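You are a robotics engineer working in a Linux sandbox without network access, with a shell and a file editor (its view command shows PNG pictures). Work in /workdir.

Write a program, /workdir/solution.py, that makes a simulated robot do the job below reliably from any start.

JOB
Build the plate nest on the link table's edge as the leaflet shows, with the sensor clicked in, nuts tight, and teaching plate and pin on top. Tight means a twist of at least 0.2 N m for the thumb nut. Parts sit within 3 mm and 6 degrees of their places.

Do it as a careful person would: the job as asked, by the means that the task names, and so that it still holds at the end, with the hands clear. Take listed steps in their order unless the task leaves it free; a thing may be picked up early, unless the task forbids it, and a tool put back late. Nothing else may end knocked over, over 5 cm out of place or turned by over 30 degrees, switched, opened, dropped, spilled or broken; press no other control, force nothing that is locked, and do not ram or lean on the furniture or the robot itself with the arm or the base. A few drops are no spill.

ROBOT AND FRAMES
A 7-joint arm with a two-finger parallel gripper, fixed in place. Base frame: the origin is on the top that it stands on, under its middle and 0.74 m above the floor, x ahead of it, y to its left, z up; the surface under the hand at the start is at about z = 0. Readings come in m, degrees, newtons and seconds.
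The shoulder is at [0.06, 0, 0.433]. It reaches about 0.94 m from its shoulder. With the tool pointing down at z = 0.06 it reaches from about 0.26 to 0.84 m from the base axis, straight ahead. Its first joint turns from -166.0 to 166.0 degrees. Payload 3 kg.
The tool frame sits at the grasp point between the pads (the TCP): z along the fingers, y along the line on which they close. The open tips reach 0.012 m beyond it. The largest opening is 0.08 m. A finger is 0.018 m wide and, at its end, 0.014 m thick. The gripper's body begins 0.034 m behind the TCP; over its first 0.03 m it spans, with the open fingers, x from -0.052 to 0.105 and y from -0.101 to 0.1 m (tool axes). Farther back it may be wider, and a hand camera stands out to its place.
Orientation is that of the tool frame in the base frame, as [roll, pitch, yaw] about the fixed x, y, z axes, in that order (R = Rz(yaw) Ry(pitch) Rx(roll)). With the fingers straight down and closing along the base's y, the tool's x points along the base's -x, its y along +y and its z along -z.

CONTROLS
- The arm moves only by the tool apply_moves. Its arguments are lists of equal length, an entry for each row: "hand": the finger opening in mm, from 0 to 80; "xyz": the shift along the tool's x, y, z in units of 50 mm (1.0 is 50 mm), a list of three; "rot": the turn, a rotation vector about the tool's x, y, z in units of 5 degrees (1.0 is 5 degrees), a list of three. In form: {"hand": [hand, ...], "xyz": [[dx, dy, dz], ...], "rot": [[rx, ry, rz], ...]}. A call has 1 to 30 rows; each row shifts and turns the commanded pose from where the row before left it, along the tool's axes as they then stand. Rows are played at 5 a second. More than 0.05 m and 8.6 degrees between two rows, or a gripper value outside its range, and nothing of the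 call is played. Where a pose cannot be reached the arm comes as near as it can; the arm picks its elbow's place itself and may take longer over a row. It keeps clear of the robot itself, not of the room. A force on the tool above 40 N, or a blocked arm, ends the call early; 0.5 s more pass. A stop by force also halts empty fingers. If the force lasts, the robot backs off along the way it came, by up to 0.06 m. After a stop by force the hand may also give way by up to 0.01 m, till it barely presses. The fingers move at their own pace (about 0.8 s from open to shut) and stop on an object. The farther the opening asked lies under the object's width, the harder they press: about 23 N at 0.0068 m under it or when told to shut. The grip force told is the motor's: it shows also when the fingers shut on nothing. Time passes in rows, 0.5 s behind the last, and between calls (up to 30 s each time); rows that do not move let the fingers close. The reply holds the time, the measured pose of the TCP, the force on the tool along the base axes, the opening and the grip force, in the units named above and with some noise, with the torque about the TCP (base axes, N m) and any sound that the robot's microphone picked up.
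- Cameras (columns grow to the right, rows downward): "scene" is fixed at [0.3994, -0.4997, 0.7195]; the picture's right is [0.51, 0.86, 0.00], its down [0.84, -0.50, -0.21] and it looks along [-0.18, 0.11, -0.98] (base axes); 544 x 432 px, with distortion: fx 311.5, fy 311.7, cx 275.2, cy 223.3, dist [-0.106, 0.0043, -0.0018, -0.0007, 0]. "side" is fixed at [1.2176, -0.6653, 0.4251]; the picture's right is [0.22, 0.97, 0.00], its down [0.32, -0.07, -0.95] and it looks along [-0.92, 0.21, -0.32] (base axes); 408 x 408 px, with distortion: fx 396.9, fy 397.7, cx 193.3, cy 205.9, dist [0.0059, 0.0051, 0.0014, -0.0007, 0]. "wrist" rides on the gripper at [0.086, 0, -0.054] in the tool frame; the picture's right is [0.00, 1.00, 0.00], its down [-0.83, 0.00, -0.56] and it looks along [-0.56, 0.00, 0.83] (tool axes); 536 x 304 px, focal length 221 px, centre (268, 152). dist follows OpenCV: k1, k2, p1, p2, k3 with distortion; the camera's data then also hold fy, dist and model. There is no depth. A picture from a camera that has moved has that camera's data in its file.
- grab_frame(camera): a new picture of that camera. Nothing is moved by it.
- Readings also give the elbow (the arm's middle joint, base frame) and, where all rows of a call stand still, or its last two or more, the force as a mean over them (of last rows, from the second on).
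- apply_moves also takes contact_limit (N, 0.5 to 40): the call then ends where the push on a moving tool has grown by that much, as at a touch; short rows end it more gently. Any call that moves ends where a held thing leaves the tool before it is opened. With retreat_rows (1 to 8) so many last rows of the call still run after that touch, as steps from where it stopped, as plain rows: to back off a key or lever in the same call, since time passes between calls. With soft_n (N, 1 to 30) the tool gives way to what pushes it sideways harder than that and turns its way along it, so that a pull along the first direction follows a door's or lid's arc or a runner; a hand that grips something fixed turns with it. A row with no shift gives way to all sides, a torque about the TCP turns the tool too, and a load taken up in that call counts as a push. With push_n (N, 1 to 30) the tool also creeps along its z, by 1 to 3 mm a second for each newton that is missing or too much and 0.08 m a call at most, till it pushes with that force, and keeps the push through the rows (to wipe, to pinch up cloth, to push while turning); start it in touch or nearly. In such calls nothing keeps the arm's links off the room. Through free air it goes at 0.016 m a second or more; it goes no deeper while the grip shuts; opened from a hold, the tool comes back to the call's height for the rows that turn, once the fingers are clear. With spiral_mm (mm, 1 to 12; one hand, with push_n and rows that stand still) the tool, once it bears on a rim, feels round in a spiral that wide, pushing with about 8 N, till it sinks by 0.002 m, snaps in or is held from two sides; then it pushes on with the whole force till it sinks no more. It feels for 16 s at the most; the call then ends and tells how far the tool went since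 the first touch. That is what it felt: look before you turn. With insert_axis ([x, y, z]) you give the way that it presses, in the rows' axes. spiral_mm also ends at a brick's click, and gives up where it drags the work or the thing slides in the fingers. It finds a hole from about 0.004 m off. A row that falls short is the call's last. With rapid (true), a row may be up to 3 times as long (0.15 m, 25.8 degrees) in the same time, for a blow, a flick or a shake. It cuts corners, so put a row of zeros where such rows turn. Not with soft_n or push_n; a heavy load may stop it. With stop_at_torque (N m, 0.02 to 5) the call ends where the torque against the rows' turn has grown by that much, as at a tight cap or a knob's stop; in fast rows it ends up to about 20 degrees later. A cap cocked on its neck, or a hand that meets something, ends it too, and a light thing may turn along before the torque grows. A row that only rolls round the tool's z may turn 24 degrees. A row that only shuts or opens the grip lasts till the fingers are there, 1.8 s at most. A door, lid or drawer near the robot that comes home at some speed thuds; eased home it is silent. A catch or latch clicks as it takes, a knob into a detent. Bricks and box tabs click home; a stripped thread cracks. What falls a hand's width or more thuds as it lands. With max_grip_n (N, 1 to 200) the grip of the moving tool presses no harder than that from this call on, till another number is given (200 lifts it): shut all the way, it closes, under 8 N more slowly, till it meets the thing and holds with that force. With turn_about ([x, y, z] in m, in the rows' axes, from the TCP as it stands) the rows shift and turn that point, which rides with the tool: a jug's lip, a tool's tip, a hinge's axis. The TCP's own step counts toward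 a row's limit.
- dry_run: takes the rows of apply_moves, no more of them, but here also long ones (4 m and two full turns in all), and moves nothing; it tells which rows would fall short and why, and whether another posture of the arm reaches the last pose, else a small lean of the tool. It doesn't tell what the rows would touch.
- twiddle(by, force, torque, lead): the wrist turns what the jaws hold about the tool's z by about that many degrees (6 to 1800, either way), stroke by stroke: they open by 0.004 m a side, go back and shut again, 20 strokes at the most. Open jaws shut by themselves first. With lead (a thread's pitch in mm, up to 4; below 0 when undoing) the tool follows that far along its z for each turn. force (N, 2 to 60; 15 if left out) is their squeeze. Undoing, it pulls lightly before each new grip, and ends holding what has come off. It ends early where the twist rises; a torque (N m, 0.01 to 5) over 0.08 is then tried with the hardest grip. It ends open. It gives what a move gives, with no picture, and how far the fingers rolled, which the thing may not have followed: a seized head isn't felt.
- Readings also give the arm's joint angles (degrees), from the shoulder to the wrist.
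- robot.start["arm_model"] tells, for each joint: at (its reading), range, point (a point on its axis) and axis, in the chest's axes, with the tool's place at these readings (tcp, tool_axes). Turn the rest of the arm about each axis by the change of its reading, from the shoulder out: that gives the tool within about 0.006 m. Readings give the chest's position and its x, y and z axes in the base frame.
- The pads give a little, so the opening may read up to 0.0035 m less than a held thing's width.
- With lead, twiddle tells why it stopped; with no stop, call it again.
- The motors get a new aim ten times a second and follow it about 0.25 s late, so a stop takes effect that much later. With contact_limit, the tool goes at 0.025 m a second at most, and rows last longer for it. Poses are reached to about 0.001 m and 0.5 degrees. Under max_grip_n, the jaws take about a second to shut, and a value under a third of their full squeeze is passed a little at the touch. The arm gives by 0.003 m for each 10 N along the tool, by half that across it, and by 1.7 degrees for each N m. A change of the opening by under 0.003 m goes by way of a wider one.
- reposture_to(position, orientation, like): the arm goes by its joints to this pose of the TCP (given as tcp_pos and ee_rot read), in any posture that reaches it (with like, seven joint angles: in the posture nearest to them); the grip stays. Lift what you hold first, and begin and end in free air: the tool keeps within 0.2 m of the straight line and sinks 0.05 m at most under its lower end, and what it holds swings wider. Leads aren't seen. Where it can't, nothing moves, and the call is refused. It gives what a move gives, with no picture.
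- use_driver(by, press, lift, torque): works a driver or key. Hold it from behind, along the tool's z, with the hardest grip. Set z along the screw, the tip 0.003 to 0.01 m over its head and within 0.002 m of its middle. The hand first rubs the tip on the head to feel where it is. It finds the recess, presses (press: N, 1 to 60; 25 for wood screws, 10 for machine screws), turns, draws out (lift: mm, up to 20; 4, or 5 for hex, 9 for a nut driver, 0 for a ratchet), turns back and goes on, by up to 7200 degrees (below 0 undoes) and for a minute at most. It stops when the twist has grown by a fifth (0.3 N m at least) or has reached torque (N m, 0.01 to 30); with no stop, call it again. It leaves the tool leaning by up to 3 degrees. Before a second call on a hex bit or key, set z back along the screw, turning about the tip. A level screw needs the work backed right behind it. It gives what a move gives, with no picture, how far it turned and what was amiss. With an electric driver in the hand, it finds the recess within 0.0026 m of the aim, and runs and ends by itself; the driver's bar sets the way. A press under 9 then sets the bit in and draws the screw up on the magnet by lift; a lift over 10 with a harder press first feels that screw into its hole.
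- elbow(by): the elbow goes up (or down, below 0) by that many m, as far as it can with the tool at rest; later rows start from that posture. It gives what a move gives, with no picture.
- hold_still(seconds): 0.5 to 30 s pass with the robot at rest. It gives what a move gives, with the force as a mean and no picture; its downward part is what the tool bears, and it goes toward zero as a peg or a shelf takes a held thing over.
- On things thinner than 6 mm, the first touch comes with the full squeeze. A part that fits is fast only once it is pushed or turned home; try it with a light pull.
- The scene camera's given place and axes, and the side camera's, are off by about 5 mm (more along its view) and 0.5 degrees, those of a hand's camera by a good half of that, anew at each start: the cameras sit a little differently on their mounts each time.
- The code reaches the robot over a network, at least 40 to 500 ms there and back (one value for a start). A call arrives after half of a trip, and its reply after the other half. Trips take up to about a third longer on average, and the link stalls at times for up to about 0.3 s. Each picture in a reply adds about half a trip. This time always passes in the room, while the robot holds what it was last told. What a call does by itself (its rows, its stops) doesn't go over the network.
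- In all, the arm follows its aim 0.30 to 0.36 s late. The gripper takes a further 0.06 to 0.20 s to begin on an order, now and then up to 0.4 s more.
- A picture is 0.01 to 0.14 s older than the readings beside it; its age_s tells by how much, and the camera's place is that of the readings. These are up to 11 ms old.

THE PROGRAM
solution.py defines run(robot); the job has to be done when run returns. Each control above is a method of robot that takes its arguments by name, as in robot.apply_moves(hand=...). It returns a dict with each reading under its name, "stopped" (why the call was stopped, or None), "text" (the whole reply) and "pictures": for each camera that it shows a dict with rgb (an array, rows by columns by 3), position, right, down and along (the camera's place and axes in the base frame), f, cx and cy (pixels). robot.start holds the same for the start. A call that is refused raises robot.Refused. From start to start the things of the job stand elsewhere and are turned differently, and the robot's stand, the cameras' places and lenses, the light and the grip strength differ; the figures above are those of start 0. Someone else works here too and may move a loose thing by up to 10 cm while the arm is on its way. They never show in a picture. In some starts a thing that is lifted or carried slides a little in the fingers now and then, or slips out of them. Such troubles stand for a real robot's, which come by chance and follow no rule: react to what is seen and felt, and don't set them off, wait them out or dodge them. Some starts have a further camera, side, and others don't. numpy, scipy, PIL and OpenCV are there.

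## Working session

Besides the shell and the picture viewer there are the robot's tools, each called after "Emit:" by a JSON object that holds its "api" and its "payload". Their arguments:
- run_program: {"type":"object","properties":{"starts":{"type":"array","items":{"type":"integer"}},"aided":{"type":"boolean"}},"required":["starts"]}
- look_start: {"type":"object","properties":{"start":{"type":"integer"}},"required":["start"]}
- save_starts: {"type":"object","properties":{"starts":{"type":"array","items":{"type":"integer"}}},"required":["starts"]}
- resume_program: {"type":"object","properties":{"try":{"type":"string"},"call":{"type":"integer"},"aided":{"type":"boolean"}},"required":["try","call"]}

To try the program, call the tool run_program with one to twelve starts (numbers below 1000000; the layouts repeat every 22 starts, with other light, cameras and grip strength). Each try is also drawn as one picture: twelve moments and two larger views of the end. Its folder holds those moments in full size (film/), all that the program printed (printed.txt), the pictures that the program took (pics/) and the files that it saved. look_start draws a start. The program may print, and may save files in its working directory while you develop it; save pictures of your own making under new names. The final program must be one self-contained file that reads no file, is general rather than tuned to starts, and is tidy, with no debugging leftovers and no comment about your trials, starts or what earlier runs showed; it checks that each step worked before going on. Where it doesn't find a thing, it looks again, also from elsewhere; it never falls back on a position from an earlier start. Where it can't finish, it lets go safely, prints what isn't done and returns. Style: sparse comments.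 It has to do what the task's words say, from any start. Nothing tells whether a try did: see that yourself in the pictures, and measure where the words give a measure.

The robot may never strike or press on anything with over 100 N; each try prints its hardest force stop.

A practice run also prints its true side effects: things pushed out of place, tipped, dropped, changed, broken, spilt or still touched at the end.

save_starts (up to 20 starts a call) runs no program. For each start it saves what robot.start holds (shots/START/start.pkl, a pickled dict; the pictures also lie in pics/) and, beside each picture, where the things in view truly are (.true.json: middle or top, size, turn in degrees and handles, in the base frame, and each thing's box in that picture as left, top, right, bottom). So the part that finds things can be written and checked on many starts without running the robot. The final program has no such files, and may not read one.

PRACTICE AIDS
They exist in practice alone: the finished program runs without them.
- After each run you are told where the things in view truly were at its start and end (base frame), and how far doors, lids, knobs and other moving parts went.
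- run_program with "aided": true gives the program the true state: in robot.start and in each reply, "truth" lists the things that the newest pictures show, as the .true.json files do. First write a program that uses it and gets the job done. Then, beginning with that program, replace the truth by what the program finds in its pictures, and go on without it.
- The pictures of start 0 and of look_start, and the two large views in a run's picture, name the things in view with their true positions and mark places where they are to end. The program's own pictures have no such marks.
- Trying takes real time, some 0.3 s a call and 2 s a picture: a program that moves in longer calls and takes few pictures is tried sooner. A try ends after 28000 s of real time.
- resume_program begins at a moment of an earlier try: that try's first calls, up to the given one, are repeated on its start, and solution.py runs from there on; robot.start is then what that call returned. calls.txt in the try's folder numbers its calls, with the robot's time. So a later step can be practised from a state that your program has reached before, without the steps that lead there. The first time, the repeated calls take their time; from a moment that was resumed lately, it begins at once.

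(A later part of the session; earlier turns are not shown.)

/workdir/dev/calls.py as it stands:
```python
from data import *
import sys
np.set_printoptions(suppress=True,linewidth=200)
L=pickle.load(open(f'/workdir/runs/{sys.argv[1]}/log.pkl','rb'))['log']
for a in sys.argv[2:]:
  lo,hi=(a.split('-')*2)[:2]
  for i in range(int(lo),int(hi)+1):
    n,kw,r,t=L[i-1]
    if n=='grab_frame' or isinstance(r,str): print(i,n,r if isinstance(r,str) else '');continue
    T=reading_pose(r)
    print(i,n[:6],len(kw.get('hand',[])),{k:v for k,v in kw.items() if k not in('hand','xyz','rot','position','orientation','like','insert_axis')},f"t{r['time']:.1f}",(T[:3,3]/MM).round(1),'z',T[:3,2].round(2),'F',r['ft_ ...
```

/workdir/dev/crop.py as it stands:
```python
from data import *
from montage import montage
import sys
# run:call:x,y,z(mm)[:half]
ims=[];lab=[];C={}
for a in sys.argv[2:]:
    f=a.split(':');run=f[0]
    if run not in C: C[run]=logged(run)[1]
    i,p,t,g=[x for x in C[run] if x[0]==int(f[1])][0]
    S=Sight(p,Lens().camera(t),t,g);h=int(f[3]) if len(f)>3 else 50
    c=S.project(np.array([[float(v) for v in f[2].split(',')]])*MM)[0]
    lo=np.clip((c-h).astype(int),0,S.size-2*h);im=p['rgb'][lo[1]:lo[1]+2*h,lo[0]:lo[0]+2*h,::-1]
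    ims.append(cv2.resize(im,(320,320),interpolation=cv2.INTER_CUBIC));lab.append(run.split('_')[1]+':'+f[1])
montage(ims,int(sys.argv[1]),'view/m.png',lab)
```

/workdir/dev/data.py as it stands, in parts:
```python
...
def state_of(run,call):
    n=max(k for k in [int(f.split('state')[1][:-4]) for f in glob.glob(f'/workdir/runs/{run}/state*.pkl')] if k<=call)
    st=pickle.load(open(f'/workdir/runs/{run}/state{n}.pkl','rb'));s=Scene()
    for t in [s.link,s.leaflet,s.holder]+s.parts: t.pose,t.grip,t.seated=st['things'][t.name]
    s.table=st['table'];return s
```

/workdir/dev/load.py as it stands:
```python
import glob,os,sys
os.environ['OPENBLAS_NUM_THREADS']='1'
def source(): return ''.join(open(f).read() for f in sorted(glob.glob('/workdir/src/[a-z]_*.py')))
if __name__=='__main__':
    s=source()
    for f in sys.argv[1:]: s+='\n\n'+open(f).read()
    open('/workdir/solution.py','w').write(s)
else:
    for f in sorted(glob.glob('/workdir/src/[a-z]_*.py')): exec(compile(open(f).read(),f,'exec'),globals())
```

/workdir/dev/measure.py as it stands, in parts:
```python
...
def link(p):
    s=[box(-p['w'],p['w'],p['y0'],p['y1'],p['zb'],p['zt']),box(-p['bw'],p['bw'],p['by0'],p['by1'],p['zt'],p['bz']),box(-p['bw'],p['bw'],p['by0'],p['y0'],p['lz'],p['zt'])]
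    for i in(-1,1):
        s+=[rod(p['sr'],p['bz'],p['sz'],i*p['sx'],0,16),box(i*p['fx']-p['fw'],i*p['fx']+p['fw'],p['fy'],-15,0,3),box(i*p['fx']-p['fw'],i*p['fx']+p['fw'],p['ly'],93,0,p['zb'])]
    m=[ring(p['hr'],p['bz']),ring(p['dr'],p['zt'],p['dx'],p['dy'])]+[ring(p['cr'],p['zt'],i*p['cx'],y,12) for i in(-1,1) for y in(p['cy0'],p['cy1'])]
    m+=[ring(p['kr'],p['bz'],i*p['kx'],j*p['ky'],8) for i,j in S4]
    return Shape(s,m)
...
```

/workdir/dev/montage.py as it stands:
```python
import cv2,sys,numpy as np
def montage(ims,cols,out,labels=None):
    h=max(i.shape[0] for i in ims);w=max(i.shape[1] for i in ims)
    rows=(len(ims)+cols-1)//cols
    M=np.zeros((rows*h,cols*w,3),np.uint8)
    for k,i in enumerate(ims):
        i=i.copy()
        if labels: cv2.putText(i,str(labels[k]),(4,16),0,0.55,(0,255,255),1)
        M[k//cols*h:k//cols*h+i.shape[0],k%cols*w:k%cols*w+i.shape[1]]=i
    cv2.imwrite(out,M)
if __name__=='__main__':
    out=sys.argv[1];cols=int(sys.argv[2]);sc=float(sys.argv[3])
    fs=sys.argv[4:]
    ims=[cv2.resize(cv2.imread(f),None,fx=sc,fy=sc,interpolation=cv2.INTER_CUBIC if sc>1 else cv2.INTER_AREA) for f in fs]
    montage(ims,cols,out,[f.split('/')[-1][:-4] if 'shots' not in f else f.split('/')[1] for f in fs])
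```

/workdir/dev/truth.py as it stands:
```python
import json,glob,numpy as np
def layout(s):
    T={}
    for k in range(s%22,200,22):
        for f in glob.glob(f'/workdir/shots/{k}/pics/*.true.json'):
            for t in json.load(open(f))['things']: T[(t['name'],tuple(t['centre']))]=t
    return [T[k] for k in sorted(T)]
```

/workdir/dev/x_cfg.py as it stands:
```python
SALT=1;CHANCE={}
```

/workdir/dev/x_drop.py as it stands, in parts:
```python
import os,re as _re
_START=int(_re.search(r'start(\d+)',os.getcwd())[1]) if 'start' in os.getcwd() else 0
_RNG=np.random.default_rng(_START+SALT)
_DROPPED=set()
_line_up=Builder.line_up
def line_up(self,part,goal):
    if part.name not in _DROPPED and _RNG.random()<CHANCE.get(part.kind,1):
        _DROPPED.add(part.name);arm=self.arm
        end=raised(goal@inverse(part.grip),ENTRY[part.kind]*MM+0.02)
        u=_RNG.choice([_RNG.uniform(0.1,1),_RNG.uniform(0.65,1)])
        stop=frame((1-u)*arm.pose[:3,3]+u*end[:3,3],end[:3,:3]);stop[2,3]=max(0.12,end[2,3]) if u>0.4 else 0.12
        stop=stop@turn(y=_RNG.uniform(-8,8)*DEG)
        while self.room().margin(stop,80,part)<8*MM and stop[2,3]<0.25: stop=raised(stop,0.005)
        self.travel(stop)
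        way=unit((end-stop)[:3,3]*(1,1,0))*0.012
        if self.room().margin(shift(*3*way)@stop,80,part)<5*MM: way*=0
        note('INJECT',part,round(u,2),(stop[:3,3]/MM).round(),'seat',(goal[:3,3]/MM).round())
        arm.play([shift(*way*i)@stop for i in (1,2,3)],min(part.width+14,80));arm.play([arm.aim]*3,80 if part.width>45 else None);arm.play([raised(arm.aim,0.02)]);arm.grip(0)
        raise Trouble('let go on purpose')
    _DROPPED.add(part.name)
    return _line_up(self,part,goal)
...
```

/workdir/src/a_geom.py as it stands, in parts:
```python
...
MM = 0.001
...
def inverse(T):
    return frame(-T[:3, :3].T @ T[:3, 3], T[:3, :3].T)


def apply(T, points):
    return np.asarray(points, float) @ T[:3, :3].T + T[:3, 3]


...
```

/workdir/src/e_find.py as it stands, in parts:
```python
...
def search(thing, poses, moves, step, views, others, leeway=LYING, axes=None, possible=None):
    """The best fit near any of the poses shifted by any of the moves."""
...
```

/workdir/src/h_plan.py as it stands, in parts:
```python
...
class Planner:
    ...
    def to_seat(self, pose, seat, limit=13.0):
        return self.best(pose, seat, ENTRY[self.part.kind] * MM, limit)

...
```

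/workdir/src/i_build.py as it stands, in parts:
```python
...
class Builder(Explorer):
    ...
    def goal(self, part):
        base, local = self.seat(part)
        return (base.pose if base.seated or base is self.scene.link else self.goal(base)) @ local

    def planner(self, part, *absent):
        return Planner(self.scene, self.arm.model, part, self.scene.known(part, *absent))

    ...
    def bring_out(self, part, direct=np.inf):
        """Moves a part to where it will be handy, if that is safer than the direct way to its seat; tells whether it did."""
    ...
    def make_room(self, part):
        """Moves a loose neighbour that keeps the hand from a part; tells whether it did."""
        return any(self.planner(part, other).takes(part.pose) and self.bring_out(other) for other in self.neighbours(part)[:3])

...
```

```bash
cd /workdir; python3 - <<'E'
s=open('dev/x_drop.py').read()
s=s.replace('''import os,re as _re
_START=int(_re.search(r'start(\\d+)',os.getcwd())[1]) if 'start' in os.getcwd() else 0
_RNG=np.random.default_rng(_START+SALT)
''','''_RNG=None
''').replace('''def line_up(self,part,goal):
''','''def line_up(self,part,goal):
    global _RNG
    _RNG=_RNG or np.random.default_rng(SALT+int(1e4*np.abs(self.robot.start['tcp_pos']).sum()))
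''')
open('dev/x_drop.py','w').write(s)
E
head -5 dev/x_drop.py; python3 dev/load.py dev/x_cfg.py dev/x_drop.py dev/rec.py
```

```text
_RNG=None
_DROPPED=set()
_line_up=Builder.line_up
def line_up(self,part,goal):
    global _RNG
```

Emit:
{"api": "run_program", "payload": {"starts": [21,3,19,8], "aided": true}}

```text
start 21: the program ran to its end; ended at 362 s after 99 calls; force stops 0; side effects: none; picture: runs/021_start21/film.png
truly, at the start (base frame, m): height spacer middle [0.658, 0.442, 0.009], turned -67.0 degrees; nest deck middle [0.811, 0.239, 0.005], turned -163.0 degrees; corner guide middle [0.56, 0.351, 0.022], turned 163.0 degrees; corner guide middle [0.24, 0.289, 0.022], turned 100.0 degrees; corner guide middle [0.534, 0.443, 0.022], turned -154.0 degrees; corner guide middle [0.311, 0.509, 0.022], turned -40.0 degrees; teaching plate middle [0.43, 0.458, 0.015], turned -72.0 degrees; teaching pin middle [0.088, 0.394, 0.025], turned -169.0 degrees; plate sensor middle [0.215, 0.485, 0.018], turned -113.0 degrees; thumb nut middle [0.304, 0.289, 0.009], turned -71.0 degrees; thumb nut middle [0.054, 0.343, 0.009], turned 23.0 degrees; parts holder middle [0.25, 0.38, 0.01], turned 180.0 degrees
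truly, at the end (base frame, m): height spacer middle [0.658, 0.442, 0.009], turned -67.0 degrees; nest deck middle [0.811, 0.239, 0.005], turned -163.0 degrees; corner guide middle [-0.019, 0.48, 0.022], turned 0.0 degrees; corner guide middle [0.24, 0.289, 0.022], turned 100.0 degrees; corner guide middle [0.534, 0.443, 0.022], turned -154.0 degrees; corner guide middle [0.311, 0.509, 0.022], turned -40.0 degrees; teaching plate middle [0.43, 0.458, 0.015], turned -72.0 degrees; teaching pin middle [0.088, 0.394, 0.025], turned -169.0 degrees; plate sensor middle [0.37, 0.361, 0.008], turned 29.0 degrees; thumb nut middle [0.304, 0.289, 0.009], turned -71.0 degrees; thumb nut middle [0.054, 0.343, 0.009], turned 23.0 degrees; leaflet middle [0.575, -0.021, 0.133], turned 179.0 degrees; parts holder middle [0.25, 0.38, 0.01], turned 180.0 degrees
Trying again: let go on purpose.
Trying again: the sensor cannot be reached.
Trying again: the sensor cannot be reached.
Trying again: the sensor cannot be reached.
Stopping: the sensor is nowhere to be seen.
Not done: sensor, spacer, deck, first nut, second nut, red guide, first black guide, second black guide, third black guide, plate, pin
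cpu 248 real 669 calls 99

start 3: the program ran to its end; ended at 545 s after 269 calls; force stops 0; side effects: ho nut0 on the floor; picture: runs/021_start3/film.png
truly, at the start (base frame, m): height spacer middle [0.401, 0.275, 0.009], turned -47.0 degrees; nest deck middle [0.289, 0.089, 0.005], turned -157.0 degrees; corner guide middle [0.374, 0.463, 0.022], turned -50.0 degrees; corner guide middle [0.444, 0.505, 0.022], turned -13.0 degrees; corner guide middle [0.263, 0.758, 0.022], turned -93.0 degrees; corner guide middle [0.502, 0.722, 0.022], turned 167.0 degrees; teaching plate middle [0.171, 0.63, 0.015], turned 30.0 degrees; teaching pin middle [0.483, 0.651, 0.025], turned 73.0 degrees; plate sensor middle [0.318, 0.594, 0.018], turned 77.0 degrees; thumb nut middle [0.428, 0.588, 0.009], turned 100.0 degrees; thumb nut middle [0.436, 0.378, 0.009], turned 10.0 degrees
truly, at the end (base frame, m): height spacer middle [0.3, 0.45, 0.061], turned -90.0 degrees; nest deck middle [0.299, 0.45, 0.075], turned -90.0 degrees; corner guide middle [0.48, 0.16, 0.022], turned 0.0 degrees; corner guide middle [0.508, 0.508, 0.011], turned -1.0 degrees; corner guide middle [0.263, 0.758, 0.022], turned -93.0 degrees; corner guide middle [0.5, 0.32, 0.022], turned 180.0 degrees; teaching plate middle [0.171, 0.63, 0.015], turned 30.0 degrees; teaching pin middle [0.483, 0.651, 0.025], turned 73.0 degrees; plate sensor middle [0.3, 0.45, 0.063], turned 149.0 degrees; thumb nut middle [2.647, 0.552, -0.731], turned 78.0 degrees; thumb nut middle [0.436, 0.378, 0.009], turned 10.0 degrees; leaflet middle [-0.038, 0.485, 0.133], turned 94.0 degrees; parts holder middle [0.38, 0.75, 0.01], turned 90.0 degrees
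Trying again: let go on purpose.
Trying again: the sensor does not click in.
Trying again: the sensor does not click in.
Trying again: let go on purpose.
Trying again: let go on purpose.
Trying again: let go on purpose.
Stopping: the first nut is nowhere to be seen.
Not done: first nut, second nut, red guide, first black guide, second black guide, third black guide, plate, pin
cpu 138 real 815 calls 269

start 19: the program ran to its end; ended at 726 s after 145 calls; force stops 0; side effects: none; picture: runs/021_start19/film.png
truly, at the start (base frame, m): height spacer middle [0.502, -0.606, 0.009], turned 55.0 degrees; nest deck middle [0.253, -0.627, 0.005], turned 27.0 degrees; corner guide middle [0.339, -0.212, 0.022], turned 170.0 degrees; corner guide middle [0.226, -0.21, 0.022], turned -107.0 degrees; corner guide middle [0.421, -0.591, 0.022], turned 156.0 degrees; corner guide middle [0.46, -0.339, 0.022], turned -75.0 degrees; teaching plate middle [0.266, -0.105, 0.015], turned 88.0 degrees; teaching pin middle [0.475, -0.27, 0.025], turned 19.0 degrees; plate sensor middle [0.328, -0.263, 0.018], turned 93.0 degrees; thumb nut middle [0.465, -0.494, 0.009], turned -45.0 degrees; thumb nut middle [0.53, -0.186, 0.009], turned 178.0 degrees; leaflet middle [0.013, -0.457, 0.133], turned 94.0 degrees
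truly, at the end (base frame, m): height spacer middle [0.506, -0.46, 0.017], turned 0.0 degrees; nest deck middle [0.253, -0.627, 0.005], turned 27.0 degrees; corner guide middle [0.339, -0.212, 0.022], turned 170.0 degrees; corner guide middle [0.226, -0.21, 0.022], turned -107.0 degrees; corner guide middle [0.421, -0.591, 0.022], turned 156.0 degrees; corner guide middle [0.46, -0.339, 0.022], turned -75.0 degrees; teaching plate middle [0.266, -0.105, 0.015], turned 88.0 degrees; teaching pin middle [0.475, -0.27, 0.025], turned 19.0 degrees; plate sensor middle [0.35, -0.4, 0.064], turned 171.0 degrees; thumb nut middle [0.465, -0.495, 0.009], turned -48.0 degrees; thumb nut middle [0.53, -0.186, 0.009], turned 178.0 degrees; parts holder middle [0.43, -0.1, 0.01], turned 90.0 degrees
Trying again: let go on purpose.
Trying again: the sensor lies another way round.
Trying again: the sensor does not go in.
Trying again: let go on purpose.
Trying again: the spacer cannot be reached.
Trying again: the spacer cannot be reached.
Trying again: the spacer cannot be reached.
Stopping: the spacer is nowhere to be seen.
Not done: spacer, deck, first nut, second nut, red guide, first black guide, second black guide, third black guide, plate, pin
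cpu 486 real 1135 calls 145

start 8: the program ran to its end; ended at 5073 s after 987 calls; force stops 1, the hardest at 40 N; side effects: none; picture: runs/021_start8/film.png
truly, at the start (base frame, m): height spacer middle [0.77, -0.073, 0.009], turned 64.0 degrees; nest deck middle [0.693, -0.442, 0.005], turned 75.0 degrees; corner guide middle [0.58, 0.154, 0.022], turned -85.0 degrees; corner guide middle [0.496, 0.252, 0.022], turned -74.0 degrees; corner guide middle [0.605, 0.081, 0.022], turned -6.0 degrees; corner guide middle [0.655, 0.133, 0.022], turned 5.0 degrees; teaching plate middle [0.339, 0.021, 0.015], turned 176.0 degrees; teaching pin middle [0.408, 0.345, 0.025], turned 167.0 degrees; plate sensor middle [0.613, -0.01, 0.018], turned 48.0 degrees; thumb nut middle [0.67, -0.043, 0.009], turned -11.0 degrees; thumb nut middle [0.516, 0.085, 0.009], turned 78.0 degrees; leaflet middle [0.358, -0.309, 0.133], turned 145.0 degrees
truly, at the end (base frame, m): height spacer middle [0.566, -0.071, 0.061], turned 135.0 degrees; nest deck middle [0.566, -0.071, 0.075], turned 135.0 degrees; corner guide middle [0.551, 0.001, 0.089], turned 45.0 degrees; corner guide middle [0.581, -0.143, 0.089], turned -135.0 degrees; corner guide middle [0.494, -0.056, 0.089], turned 135.0 degrees; corner guide middle [0.638, -0.086, 0.089], turned -45.0 degrees; teaching plate middle [0.566, -0.07, 0.116], turned 135.0 degrees; teaching pin middle [0.587, -0.034, 0.008], turned -143.0 degrees; plate sensor middle [0.566, -0.071, 0.063], turned 89.0 degrees; thumb nut middle [0.544, -0.05, 0.088], turned -2.0 degrees; thumb nut middle [0.587, -0.092, 0.088], turned 9.0 degrees; parts holder middle [0.41, 0.198, 0.01], turned 135.0 degrees; leaflet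 middle [0.358, -0.309, 0.133], turned 145.0 degrees
Trying again: let go on purpose.
Trying again: the sensor is not where it was.
Trying again: the arm was stopped on its way.
Trying again: the sensor lies another way round.
Trying again: the sensor does not click in.
Trying again: the sensor is not where it was.
Trying again: let go on purpose.
Trying again: let go on purpose.
Trying again: let go on purpose.
Trying again: the second nut cannot be reached.
Trying again: let go on purpose.
Trying again: let go on purpose.
Trying again: let go on purpose.
Trying again: let go on purpose.
Trying again: let go on purpose.
Trying again: let go on purpose.
Trying again: the pin has left the fingers.
Trying again: let go on purpose.
Trying again: the pin cannot be reached.
Trying again: the pin cannot be reached.
Trying again: the pin cannot be reached.
Trying again: the pin cannot be reached.
Trying again: the pin cannot be reached.
Trying again: the pin cannot be reached.
Trying again: the pin cannot be reached.
Trying again: the pin cannot be reached.
Trying again: the pin cannot be reached.
Trying again: the pin cannot be reached.
Trying again: the pin cannot be reached.
Trying again: the pin cannot be reached.
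Trying again: the pin cannot be reached.
Stopping: the pin could not be fitted.
Not done: pin
cpu 3868 real 8455 calls 987
```

```bash
cd /workdir; for s in 21 3 19; do echo "=== $s"; grep -A200 INJECT runs/021_start$s/notes.txt | grep -v " turn \|STOP apply\| None$\| gap \| base " | cut -c1-200 | head -75; done
```

```text
=== 21
[42] INJECT sensor 0.65 [432. 365. 120.] seat [550. 300.  45.]
[46] TROUBLE let go on purpose
[49] sensor e0.63 c0.96 px139 at [378.2 346.7   7.8] up-0.00
[51] sensor e0.64 c0.97 px285 at [378.2 346.6   7.8] up0.00
[52] FOUND sensor True (array([370., 362.,   8.]), array([-1.,  0.,  0.])) truth [([0.37, 0.361, 0.008], [0.016, 0.016, 0.036])]
[52] TROUBLE the sensor cannot be reached
[52] sensor e0.64 c0.97 px285 at [378.2 346.6   7.8] up0.00
[54] sensor e0.64 c0.98 px411 at [378.2 346.4   7.8] up0.00
[55] FOUND sensor True (array([370., 362.,   8.]), array([-1.,  0.,  0.])) truth [([0.37, 0.361, 0.008], [0.016, 0.016, 0.036])]
[55] TROUBLE the sensor cannot be reached
[55] sensor e0.64 c0.98 px411 at [378.2 346.4   7.8] up0.00
[57] sensor e0.63 c0.98 px558 at [378.3 346.4   7.8] up0.00
[58] FOUND sensor True (array([370., 361.,   8.]), array([-1.,  0.,  0.])) truth [([0.37, 0.361, 0.008], [0.016, 0.016, 0.036])]
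[58] TROUBLE the sensor cannot be reached
[98] FOUND sensor False False truth [([0.37, 0.361, 0.008], [0.016, 0.016, 0.036])]
=== 3
[66] INJECT sensor 0.71 [305. 493. 130.] seat [300. 450.  45.]
[70] TROUBLE let go on purpose
[73] seat sensor e0.28 c0.00 px109 at [299.6 450.2  44.8] up1.00 [-0.2  0.1 -0.1] 0.4 proud e0.26 [-0.3  0.2  2.3]
[73] in seat? e0.28 c0.00 px109 at [299.6 450.2  44.8] up1.00
[77] sensor e0.51 c0.95 px133 at [427.3 514.9  -0. ] up1.00
[80] sensor e0.40 c0.95 px244 at [427.2 515.    0. ] up1.00
[81] FOUND sensor True (array([427., 515.,  17.]), array([ 0., -0.,  1.])) truth [([0.426, 0.516, 0.018], [0.016, 0.016, 0.036])]
[81] PLAN sensor 1.7 ((0, -3), 0.0)
[85] GONE red guide e0.07 c0.00 px383 at [443.3 512.8  -0. ] up1.00
[85] hover sensor e0.44 c0.97 px197 at [425.3 516.9  -0. ] up1.00 [-1.8  1.9 -0. ]
[87] at sensor e0.44 c0.99 px539 at [4.255e+02 5.165e+02 5.000e-01] up1.00 [ 0.2 -0.3  0.5] arm [-1.  -1.8  1.6]
[93] grip  e0.40 [0.0, 0.1, -0.2, 0.2, 0.8, -0.0] e0.24 [0.0, 0.0, 1.4, -0.1, -0.1, 0.0] e0.41 [2.4, -0.0, -1.3, -0.5, -5.6, -0.0]
[95] press [-0.3 -0.8  1.8] []
[99] TROUBLE the sensor does not click in
[102] grip  e0.28 [0.1, 0.0, -0.0, 0.4, 0.2, -0.0] e0.21 [-0.6, -0.1, 1.4, 0.1, -0.3, -0.0] e0.32 [0.6, -0.0, 0.6, -0.1, -5.1, -0.0]
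[105] grip  e0.37 [0.0, 0.0, -0.0, 0.0, -0.0, -0.0] e0.28 [-0.8, -0.1, 1.4, -0.4, -0.5, 0.0] e0.37 [1.0, -0.0, 0.3, -0.2, -5.6, -0.0]
[107] press [ 0.5 -0.9  1.7] []
[111] TROUBLE the sensor does not click in
[113] grip  e0.34 [0.4, -0.0, -0.1, 0.1, 0.4, 0.0] e0.31 [-0.4, -0.2, 1.3, -0.2, -0.2, 0.0] e0.36 [1.4, -0.1, 0.2, 0.1, -4.6, -0.0]
[117] grip  e0.32 [-0.3, -0.0, 0.0, 0.1, -0.2, -0.0] e0.24 [-0.5, -0.1, 1.3, -0.3, -0.1, 0.0] e0.39 [-0.4, -0.1, 1.0, -0.4, -5.4, -0.0]
[119] down [-0.1 -0.1  0.8]
[124] red guide e0.48 c0.91 px278 at [487.4 504.9  10.9] up-0.00
[126] red guide e0.50 c0.95 px615 at [487.5 504.8  10.9] up-0.00
[127] FOUND red guide True (array([509., 508.,  11.]), array([-1.,  0., -0.])) truth []
[127] PLAN sensor 0.3 ((0, 0), 0.0)
[130] hover sensor e0.45 c0.97 px197 at [439.2 480.7  -0. ] up1.00 [-0.8  0.6 -0. ]
[132] at sensor e0.45 c0.99 px529 at [ 4.390e+02  4.804e+02 -2.000e-01] up1.00 [-0.2 -0.3 -0.2] arm [-0.9 -1.7  1.2]
[136] grip  e0.30 [-0.0, 0.1, -0.2, -0.2, 0.1, -0.0] e0.20 [0.1, 0.0, 1.4, -0.2, -0.2, -0.0] e0.28 [-3.8, 0.1, 0.6, -0.3, 25.8, 0.1]
[138] press [ 0.2 -0.4  0.9] []
[145] seat sensor e0.39 c0.97 px176 at [299.8 450.2  45.3] up1.00 [0.  0.1 0.4] 0.3 proud e0.39 [ 0.1 -0.1  1.8]
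[145] PLAN spacer 1.1 ((0, -10), 0.0)
[149] hover spacer e0.76 c0.97 px628 at [401.4 274.6  -0. ] up1.00 [-0.3 -0.  -0. ]
[151] at spacer e0.71 c0.98 px1610 at [401.1 274.6  -0.7] up1.00 [-0.3  0.  -0.7] arm [-0.2  1.6  1.6]
[155] INJECT spacer 0.12 [383. 303. 120.] seat [300. 450.  52.]
[159] TROUBLE let go on purpose
[162] spacer e0.64 c0.94 px433 at [374.9 296.   -0. ] up1.00
[164] spacer e0.71 c0.96 px842 at [375.2 295.8  -0. ] up1.00
[165] FOUND spacer True (array([375., 296.,   9.]), array([0., 0., 1.])) truth [([0.375, 0.296, 0.009], [0.086, 0.044, 0.018])]
[165] PLAN spacer 0.7 ((0, 0), 0.0)
[168] hover spacer e0.75 c0.98 px596 at [375.3 295.4  -0. ] up1.00 [ 0.1 -0.4 -0. ]
[170] at spacer e0.70 c0.93 px1394 at [ 3.752e+02  2.956e+02 -3.000e-01] up1.00 [-0.1  0.2 -0.3] arm [0.4 2.  1.1]
[175] grip  e0.60 [-0.0, 0.1, -0.0, 0.0, 0.1, 0.1] e0.59 [-0.1, 0.1, 0.0, -0.0, 0.1, 0.0] e0.60 [-0.1, 0.1, -0.0, 0.0, 0.0, 0.0]
[177] press [ 0.3 -0.7  0.4] []
[180] seat spacer e0.55 c0.96 px529 at [299.5 449.7  51.7] up1.00 [-0.3 -0.4 -0.1] 0.4 proud e0.41 [ 0.4 -1.   3. ]
[180] PLAN deck 1.0 ((5, 0), 0.0)
[184] hover deck e0.80 c0.65 px1384 at [289.4  89.5  -0. ] up1.00 [-0.7  0.  -0. ]
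[186] at deck e0.71 c0.55 px3490 at [289.3  89.5  -0.6] up1.00 [-0.   0.  -0.6] arm [ 0.6  0.2 -0.3]
[190] INJECT deck 0.71 [298. 344. 128.] seat [300. 450.  70.]
[194] TROUBLE let go on purpose
[197] deck e0.75 c0.74 px896 at [310.1 268.   25.8] up0.94
[199] deck e0.74 c0.76 px1768 at [310.  268.2  25.6] up0.94
[200] FOUND deck True (array([310., 266.,  30.]), array([0.34, 0.01, 0.94])) truth [([0.31, 0.266, 0.03], [0.15, 0.107, 0.01])]
[200] PLAN deck 1.4 ((5, 0), 0.0)
[203] hover deck e0.86 c0.49 px1380 at [309.6 267.8  24.9] up0.94 [-0.4 -0.4 -0.7]
[205] at deck e0.75 c0.40 px3484 at [309.5 267.8  24.7] up0.94 [-0.1  0.  -0.2] arm [ 0.1 -0.4 -0.7]
[212] grip  e0.69 [0.0, 0.1, -0.3, 0.1, -0.1, -0.0] e0.69 [0.0, 0.1, -0.3, 0.1, -0.1, -0.1] e0.69 [0.0, 0.1, -0.3, 0.1, -0.1, -0.1]
[214] press [-0.2 -0.1  0.5] []
[217] seat deck e0.80 c0.55 px1325 at [299.2 450.4  69.5] up1.00 [-0.6  0.3 -0.3] 0.3 proud e0.64 [-0.6  0.5  1. ]
[217] PLAN first nut 0.3 ((0, 0), 0.0)
[220] hover first nut e0.58 c0.97 px203 at [428.1 588.3   0. ] up1.00 [-0.  -0.1  0. ]
[222] at first nut e0.51 c0.99 px521 at [ 4.282e+02  5.884e+02 -2.000e-01] up1.00 [ 0.2  0.  -0.2] arm [ 0.6 -0.4  2. ]
[226] INJECT first nut 0.66 [343. 477. 125.] seat [300. 420.  86.]
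[230] TROUBLE let go on purpose
[233] seat first nut e0.00 c0.00 px132 at [299.8 420.1  85.9] up1.00 [ 0. -0. -0.] 0.0 proud e0.02 [ 0.2 -0.4  3. ]
[233] in seat? e0.02 c0.00 px135 at [300.  419.8  88.8] up1.00
[268] FOUND first nut False False truth [([2.647, 0.552, -0.731], [0.027, 0.027, 0.017]), ([0.436, 0.378, 0.009], [0.027, 0.027, 0.017])]
=== 19
[28] INJECT sensor 0.66 [ 343. -353.  120.] seat [ 350. -400.   45.]
[32] TROUBLE let go on purpose
[35] seat sensor e0.07 c0.00 px132 at [ 350.  -399.9   44.9] up1.00 [-0.1 -0.  -0. ] 0.1 proud e0.07 [-0.3  0.3  2.7]
[35] in seat? e0.07 c0.00 px132 at [ 350.  -399.9   44.9] up1.00
[35] sensor e0.55 c0.97 px210 at [ 341.  -312.9   59.5] up0.12
[37] sensor e0.50 c0.98 px374 at [ 342.6 -312.3   52.5] up0.23
[38] FOUND sensor True (array([ 349., -328.,   57.]), array([-0.91, -0.34,  0.23])) truth [([0.349, -0.328, 0.056], [0.016, 0.016, 0.036])]
[38] PLAN sensor 8.3 ((-28, 3), 0.0)
[41] hover sensor e0.34 c0.97 px188 at [ 343.2 -314.5   54.7] up0.18 [ 0.6 -2.3  2.2]
[43] at sensor e0.24 c0.94 px434 at [ 343.2 -314.6   55. ] up0.18 [ 0.1 -0.1  0.3] arm [ 0.9 -0.2 -0.6]
[43] other way e0.32 c0.96 px319 at [ 355.5 -346.4   61.1] up-0.18
[43] TROUBLE the sensor lies another way round
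[46] PLAN sensor 11.7 ((-28, 3), 0.0)
[48] hover sensor e0.52 c0.90 px191 at [ 352.7 -338.6   61. ] up-0.15 [-2.8  7.9 -0.1]
[48] PLAN sensor 10.6 ((-34, 0), 0.0)
[50] hover sensor e0.47 c0.91 px183 at [ 352.3 -337.    61. ] up-0.15 [-0.4  1.6  0. ]
[52] at sensor e0.28 c0.61 px381 at [ 352.5 -337.3   60.9] up-0.15 [ 0.2 -0.4 -0.1] arm [ 0.4  0.1 -0.2]
[56] REFUSED reposture_to it found no way there; nothing moved
[60] grip  e0.24 [0.2, 0.1, 0.3, 0.1, -0.2, 0.1] e0.25 [-1.1, 0.1, 1.1, 0.0, -0.1, 0.0] e0.40 [1.0, -0.0, 7.1, -0.0, 11.3, -0.0]
[62] press [-0.4 -0.7  8.3] []
[63] press [-0.5  3.   7.3] ['snap']
[63] TROUBLE the sensor does not go in
[66] grip SLID e0.13 [-0.0, 0.2, -0.0, 0.0, 0.0, 0.1] e0.16 [-1.3, 0.2, 0.7, 0.0, 0.0, 0.0] e0.45 [-3.1, -0.1, 9.5, -0.0, 7.9, -0.0]
[69] grip  e0.47 [-0.0, -0.1, -0.0, -0.0, -0.0, -0.0] e0.49 [-1.1, -0.1, 1.0, -0.0, -0.0, -0.0] e0.44 [0.8, -0.0, -1.0, -0.0, -0.4, -0.0]
[71] press [ 0.3 -5.   0.2] []
[78] seat sensor e0.53 c0.78 px145 at [ 350.1 -400.    45.1] up1.00 [ 0.1 -0.1  0.2] 0.3 proud e0.53 [0.1 0.2 1.6]
[78] PLAN spacer 0.8 ((0, 0), 0.0)
[83] hover spacer e0.72 c0.98 px592 at [ 501.7 -606.    -0. ] up1.00 [ 0.   0.6 -0. ]
[85] at spacer e0.72 c0.94 px1473 at [ 5.018e+02 -6.057e+02 -6.000e-01] up1.00 [ 0.1  0.3 -0.6] arm [-0.5  0.4  0.1]
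[89] INJECT spacer 0.68 [ 399. -466.  127.] seat [ 350. -400.   52.]
[93] TROUBLE let go on purpose
[96] spacer e0.56 c0.95 px354 at [ 504.7 -456.3   25.4] up-0.91
[98] spacer e0.60 c0.97 px937 at [ 505.2 -464.1    8.2] up0.92
[99] FOUND spacer True (array([ 505., -461.,   16.]), array([ 0.  , -0.4 ,  0.92])) truth [([0.506, -0.46, 0.017], [0.086, 0.044, 0.018])]
[99] TROUBLE the spacer cannot be reached
[99] spacer e0.60 c0.97 px937 at [ 505.2 -464.1    8.2] up0.92
[101] spacer e0.61 c0.98 px1428 at [ 505.5 -463.5    9. ] up0.92
[102] FOUND spacer True (array([ 506., -460.,   17.]), array([ 0.  , -0.39,  0.92])) truth [([0.506, -0.46, 0.017], [0.086, 0.044, 0.018])]
[102] TROUBLE the spacer cannot be reached
[102] spacer e0.61 c0.98 px1428 at [ 505.5 -463.5    9. ] up0.92
[104] spacer e0.61 c0.99 px1869 at [ 505.5 -463.3    9.1] up0.92
[105] FOUND spacer True (array([ 506., -460.,   17.]), array([ 0.  , -0.38,  0.92])) truth [([0.506, -0.46, 0.017], [0.086, 0.044, 0.018])]
[105] TROUBLE the spacer cannot be reached
[144] FOUND spacer False False truth [([0.506, -0.46, 0.017], [0.086, 0.044, 0.018])]
```

```bash
cd /workdir; grep "INJECT\|TROUBLE\|FOUND\|PLAN\|OUT\|other way\|STOP.*40\|REFUSED\|slid\|SLID" runs/021_start8/notes.txt | sed 's/array//g; s/truth.*//' | cut -c1-150 | head -130
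```

```text
[19] PLAN sensor 0.8 ((0, 0), 0.0)
[27] INJECT sensor 0.18 [604. -21. 120.] seat [566. -71.  45.]
[31] TROUBLE let go on purpose
[37] FOUND sensor True (([630., -32.,   8.]), ([-1., -0.,  0.])) 
[37] PLAN sensor inf None
[37] OUT sensor inf None None [0.075 0.075 0.   ]
[45] STOP apply_moves stopped in row 26: the force on the tool passed its limit at 40 N (the readings are from after the stop); the commanded pose is 
[45] slid [0.5 0.3 0.9] [ 53.6  51.1 -16. ] [75. 75.  0.]
[48] TROUBLE the sensor is not where it was
[52] FOUND sensor True (([645.,  -6.,   8.]), ([-1.,  0., -0.])) 
[52] PLAN sensor inf None
[52] OUT sensor inf None None None
[52] OUT second nut 1.8 (False, (20, 0), 0.0) None None
[61] TROUBLE the arm was stopped on its way
[67] FOUND second nut True (([607., -41.,   7.]), ([-0.21,  0.15,  0.97])) 
[67] PLAN sensor inf None
[67] OUT sensor 4.2 (True, (10, 0), 0.0) None None
[78] grip SLID e0.55 [0.0, 0.0, 0.5, -0.1, 0.0, 0.0] e0.63 [-0.9, 0.1, 1.1, -0.1, -0.0, 0.1] e0.62 [-0.8, 0.1, 1.0, -0.0, -16.0, 0.1]
[82] PLAN sensor 6.4 ((-28, 3), 0.0)
[88] other way e0.51 c0.93 px301 at [718.   41.5   8. ] up0.00
[88] TROUBLE the sensor lies another way round
[89] PLAN sensor inf None
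[89] OUT sensor 0.8 (False, (0, 0), 0.0) None None
[105] PLAN sensor 6.4 ((-28, 3), 0.0)
[117] grip SLID e0.38 [-0.2, -0.3, -0.2, 0.2, 0.6, 0.3] e0.39 [-1.4, -0.2, 0.6, 0.2, 0.3, 0.4] e0.55 [-10.6, 0.0, 10.5, 0.1, 5.1, 0.2]
[125] TROUBLE the sensor does not click in
[137] PLAN sensor 0.4 ((0, 0), 0.0)
[141] TROUBLE the sensor is not where it was
[145] FOUND sensor True (([706.,  66.,   8.]), ([-1., -0.,  0.])) 
[145] PLAN sensor inf None
[145] OUT sensor 1.4 (False, (10, 0), 0.0) None None
[156] grip SLID e0.38 [0.3, 0.1, 0.0, 0.1, 0.2, -0.4] e0.46 [-0.7, 0.0, 1.5, -0.0, 0.3, 0.2] e0.54 [1.4, -0.0, -0.6, 0.0, 5.7, -0.0]
[160] PLAN sensor 6.4 ((-28, 3), 0.0)
[177] PLAN spacer 0.6 ((0, 0), 0.0)
[187] INJECT spacer 0.77 [613. -71. 126.] seat [566. -71.  52.]
[191] TROUBLE let go on purpose
[197] FOUND spacer True (([676.,  56.,   9.]), ([-0., -0.,  1.])) 
[197] PLAN spacer 0.8 ((0, 0), 0.0)
[207] grip SLID e0.07 [0.3, 0.1, -0.1, 0.1, -0.5, -0.5] e0.65 [0.1, -0.1, 6.4, 0.1, 0.3, -0.2] e0.65 [0.1, -0.1, 6.4, 0.1, 0.3, -0.2]
[214] PLAN deck 2.4 ((10, -10), 0.0)
[226] INJECT deck 0.83 [ 582. -127.  130.] seat [566. -71.  70.]
[230] TROUBLE let go on purpose
[236] FOUND deck True (([ 594., -142.,   67.]), ([ 0.29, -0.06,  0.95])) 
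[236] PLAN deck 1.6 ((0, 0), 0.0)
[250] PLAN first nut 0.4 ((0, 0), 0.0)
[260] INJECT first nut 0.8 [572. -58. 128.] seat [587. -92.  86.]
[264] TROUBLE let go on purpose
[270] FOUND first nut True (([575., -56.,  88.]), ([-0.,  0.,  1.])) 
[270] PLAN first nut 2.2 ((0, 0), 0.0)
[338] PLAN second nut inf None
[338] OUT second nut inf None None None
[338] PLAN second nut inf None
[338] OUT second nut inf None None None
[338] TROUBLE the second nut cannot be reached
[344] FOUND second nut True (([608., -41.,   8.]), ([-0., -0.,  1.])) 
[344] PLAN second nut 5.1 ((37, 0), 0.0)
[354] INJECT second nut 0.42 [582. -42. 129.] seat [544. -50.  86.]
[358] TROUBLE let go on purpose
[366] FOUND second nut True (([663., 110.,   8.]), ([-0.,  0., -1.])) 
[366] PLAN second nut inf None
[366] OUT second nut 10.4 (False, (45, -6), 0.0) None None
[388] FOUND third black guide True (([624., 156.,  11.]), ([ 0., -1., -0.])) 
[395] FOUND second nut True (([701.,  -1.,  12.]), ([-1.,  0.,  0.])) 
[395] PLAN second nut 8.0 ((30, -3), 0.0)
[395] OUT second nut inf None None None
[468] PLAN red guide 0.5 ((0, 0), 0.0)
[476] INJECT red guide 0.53 [540.  44. 127.] seat [ 581. -143.   68.]
[480] TROUBLE let go on purpose
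[486] FOUND red guide True (([571.,  14.,  11.]), ([-1., -0.,  0.])) 
[486] PLAN red guide inf None
[486] OUT red guide inf None None None
[486] OUT first black guide 0.5 (False, (0, 0), 0.0) None None
[501] PLAN red guide inf None
[501] OUT red guide 6.7 (True, (30, 0), 0.0) None None
[517] PLAN red guide 9.9 ((-34, 11), 0.0)
[517] OUT red guide 7.0 (False, (-28, 4), 0.0) None None
[534] PLAN red guide 0.6 ((0, 0), 0.0)
[552] PLAN first black guide 0.7 ((0, 0), 0.0)
[560] INJECT first black guide 0.28 [642.  -2. 120.] seat [494. -56.  68.]
[564] TROUBLE let go on purpose
[570] FOUND first black guide True (([639.,  -2.,  21.]), ([ 0., -0.,  1.])) 
[570] PLAN first black guide 2.5 ((20, 0), 0.0)
[586] PLAN second black guide 0.7 ((0, 0), 0.0)
[594] INJECT second black guide 0.68 [560.  51. 128.] seat [551.   1.  68.]
[598] TROUBLE let go on purpose
[604] FOUND second black guide True (([675.,  69.,  11.]), ([-1.,  0., -0.])) 
[604] PLAN second black guide 9.5 ((45, -8), 0.0)
[604] OUT second black guide inf None None None
[617] grip SLID e0.48 [-0.5, 0.0, 0.6, 0.0, 0.6, -0.6] e0.57 [0.7, 0.2, 0.1, -0.7, -0.4, -0.5] e0.48 [2.8, 0.2, 0.2, -0.4, 9.4, 0.6]
[622] PLAN third black guide 8.2 ((45, -8), 0.0)
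[622] OUT third black guide inf None None None
[635] INJECT third black guide 0.28 [617.  91. 160.] seat [638. -86.  68.]
[639] TROUBLE let go on purpose
[646] FOUND third black guide True (([653., 123.,  11.]), ([ 0., -1., -0.])) 
[646] PLAN third black guide inf None
[646] OUT third black guide 4.2 (False, (-34, 0), 0.0) None None
[662] PLAN third black guide 0.6 ((0, 0), 0.0)
[679] PLAN plate 0.3 ((0, 0), 0.0)
[689] INJECT plate 0.64 [485. -37. 154.] seat [566. -71. 101.]
[693] TROUBLE let go on purpose
[699] FOUND plate True (([393.,  74.,  15.]), ([-0.,  0.,  1.])) 
[699] PLAN plate 0.4 ((0, 0), 0.0)
[714] PLAN pin 0.7 ((0, 0), 0.0)
[721] TROUBLE the pin has left the fingers
[727] FOUND pin True (([396., 368.,   8.]), ([-1., -0.,  0.])) 
[727] PLAN pin 6.4 ((30, -3), 0.0)
[737] INJECT pin 0.74 [521.  40. 185.] seat [566. -71. 112.]
[741] TROUBLE let go on purpose
[753] FOUND pin True (([586., -35.,   8.]), ([-1., -0.,  0.])) 
[753] PLAN pin inf None
[753] OUT pin inf None None None
[753] PLAN pin inf None
[753] OUT pin inf None None None
[753] TROUBLE the pin cannot be reached
[756] FOUND pin True (([586., -35.,   8.]), ([-1., -0.,  0.])) 
[756] PLAN pin inf None
[756] OUT pin inf None None None
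[756] TROUBLE the pin cannot be reached
[759] FOUND pin True (([588., -45.,   8.]), ([-1.,  0.,  0.])) 
[759] PLAN pin inf None
[759] OUT pin inf None None None
[759] TROUBLE the pin cannot be reached
[799] FOUND pin True (([618., -85.,   8.]), ([-1., -0.,  0.])) 
[799] PLAN pin inf None
[799] OUT pin inf None None None
[799] TROUBLE the pin cannot be reached
[802] FOUND pin True (([595., -50.,  13.]), ([-0.62,  0.74,  0.26])) 
[802] PLAN pin inf None
[802] OUT pin inf None None None
[802] TROUBLE the pin cannot be reached
```

```bash
cd /workdir; python3 dev/crop.py 4 021_start21:51:370,361,8:100 021_start3:87:425,516,18:70 021_start3:145:300,450,70:50 021_start3:199:310,266,30:140 021_start19:37:349,-328,56:70 021_start19:43:349,-328,56:80 021_start19:98:506,-460,17:110 021_start19:104:506,-460,17:110; python3 dev/calls.py 021_start3 95-99 138-143
```

```text
95 apply_ 4 {'push_n': 11, 'spiral_mm': 4} t214.2 [298.4 453.7  72.6] z [-0.    0.04 -1.  ] F [-0.6, 0.7, 2.1] T [-0.05, 0.01, -0.03] gap 15.3  stopped in row 4: it sank and bears again, or is held from t
96 apply_ 4 {'push_n': 22} t215.8 [299.  454.5  72.1] z [-0.    0.03 -1.  ] F [-3.5, -3.9, 20.5] T [-0.24, 0.03, 0.01] gap 15.3  
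97 apply_ 3 {} t217.1 [299.  454.6  72.2] z [-0.    0.03 -1.  ] F [-2.5, -1.8, 17.1] T [-0.22, 0.04, 0.02] gap 15.3  
98 apply_ 10 {'contact_limit': 2.5} t219.9 [298.9 454.3  72.5] z [ 0.    0.04 -1.  ] F [-0.5, 0.5, 5.5] T [-0.06, 0.02, 0.0] gap 15.3  
99 apply_ 4 {'push_n': 11} t221.4 [299.  454.3  72.3] z [ 0.    0.04 -1.  ] F [-0.1, 0.3, 11.0] T [-0.1, 0.0, -0.02] gap 15.3  
138 apply_ 4 {'push_n': 11, 'spiral_mm': 4} t291.8 [299.8 450.9  73. ] z [ 0.    0.02 -1.  ] F [-1.0, 1.0, 1.0] T [-0.01, 0.02, 0.02] gap 15.3  stopped in row 4: it sank and bears again, or is held from t
139 apply_ 4 {'push_n': 22} t293.4 [299.9 451.7  72.5] z [ 0.    0.02 -1.  ] F [-3.1, -3.4, 19.8] T [-0.14, 0.05, -0.03] gap 15.3  
140 apply_ 3 {} t294.7 [299.9 451.7  72.5] z [ 0.    0.02 -1.  ] F [-2.8, -2.0, 16.7] T [-0.13, 0.04, -0.05] gap 15.3  
141 apply_ 10 {'contact_limit': 2.5} t296.8 [299.5 451.   72.7] z [ 0.    0.02 -1.  ] F [0.5, 1.0, 1.2] T [0.02, -0.03, 0.0] gap 15.3  stopped in row 7: the force on the tool changed by as much a
142 apply_ 4 {'push_n': 11} t298.4 [299.7 451.   72.4] z [ 0.    0.02 -1.  ] F [-2.0, 1.0, 9.6] T [-0.02, 0.05, -0.03] gap 15.3  
143 apply_ 1 {} t300.6 [299.6 451.   72.7] z [ 0.    0.02 -1.  ] F [0.4, -0.2, 0.5] T [-0.02, -0.01, 0.01] gap 24.5  
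```

View /workdir/view/m.png

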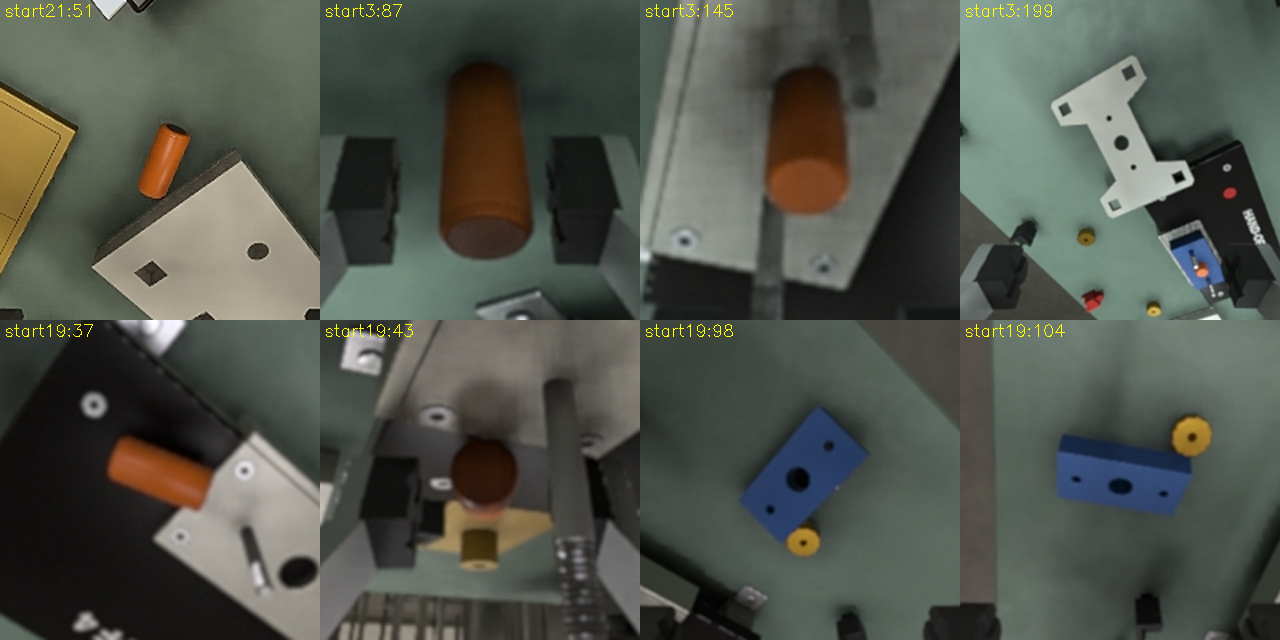

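```bash
cd /workdir; grep -l "slid \[" runs/*/notes.txt; grep -h "slid \[" runs/*/notes.txt; cat > dev/off.py <<'E'
from data import *
import load,time
def note(*a): print('   ',*a)
def twist_of(a,b,part): return ((apply(a,part.shape.centre)-apply(b,part.shape.centre))/MM).round(1).tolist()
load.note=note;load.twist_of=twist_of
class Fake:
    Refused=Exception
    def __init__(s,start): s.start=start
def builder(run,call):
    L=pickle.load(open(f'/workdir/runs/{run}/log.pkl','rb'))
    b=Builder(Fake(L['start']));b.scene=state_of(run,call);b.named={p.name:p for p in b.scene.parts}
    b.tight={p for p in b.scene.parts if p.kind=='nut' and p.seated}
    for n in('drag','slide','take','set_down','nudge'): setattr(b,n,lambda *a,n=n:print('    DO',n))
    return b
E
cat > dev/t24.py <<'E'
from off import *
import cProfile,pstats,sys
for run,call,name in [('021_start21',52,'sensor'),('021_start8',753,'pin'),('021_start19',99,'spacer')]:
    b=builder(run,call);p=b.named[name]
    if p.pose is None: print('no pose',run);continue
    print(run,p,(inverse(b.scene.link.pose)@p.pose).round(3))
    t=time.time();pr=cProfile.Profile();pr.enable()
    print(b.planner(p).to_seat(p.pose,b.goal(p)).cost,time.time()-t)
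    print(b.bring_out(p),time.time()-t);print(b.make_room(p),time.time()-t)
    pr.disable();pstats.Stats(pr).sort_stats('cumtime').print_stats(14)
E
ls runs/021_start21/state* runs/021_start8/state75*; python3 dev/t24.py 2>&1 | grep -v "^$\|Ordered\|List red\|ncalls" | cut -c1-150
```

```text
runs/017_start0/notes.txt
runs/017_start9/notes.txt
runs/018_start31/notes.txt
runs/018_start42/notes.txt
runs/021_start8/notes.txt
[68] slid [ 0.3 -0.1  0.7] [-1.6 -3.9  0. ] [ -50. -188.    0.]
[78] slid [-0.8 -0.1  0.7] [-0.8 -5.4 -0.2] [ -50. -188.    0.]
[88] slid [0.5 0.  0.6] [-0.3 -2.5 -0.1] [ -50. -188.    0.]
[98] slid [0.2 0.1 0.6] [-0.6 -3.7  0.4] [ -50. -188.    0.]
[108] slid [0.2 0.1 0.6] [-17.4 -68.7   0.1] [ -50. -188.    0.]
[43] slid [ 0.4 -0.2  0.5] [-99.1  -0.4  -0.1] [-112.    0.    0.]
[44] slid [-0.2  0.   0.7] [-98.7   0.2  -0.3] [-112.    0.    0.]
[31] slid [-0.5 -1.   0.5] [ 29.4 -19.    0.3] [ 75. -50.   0.]
[45] slid [0.5 0.3 0.9] [ 53.6  51.1 -16. ] [75. 75.  0.]
runs/021_start21/state19.pkl
runs/021_start21/state35.pkl
runs/021_start21/state46.pkl
runs/021_start21/state52.pkl
runs/021_start21/state55.pkl
runs/021_start21/state58.pkl
runs/021_start8/state753.pkl
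runs/021_start8/state756.pkl
runs/021_start8/state759.pkl
no pose 021_start21
no pose 021_start8
no pose 021_start19
```

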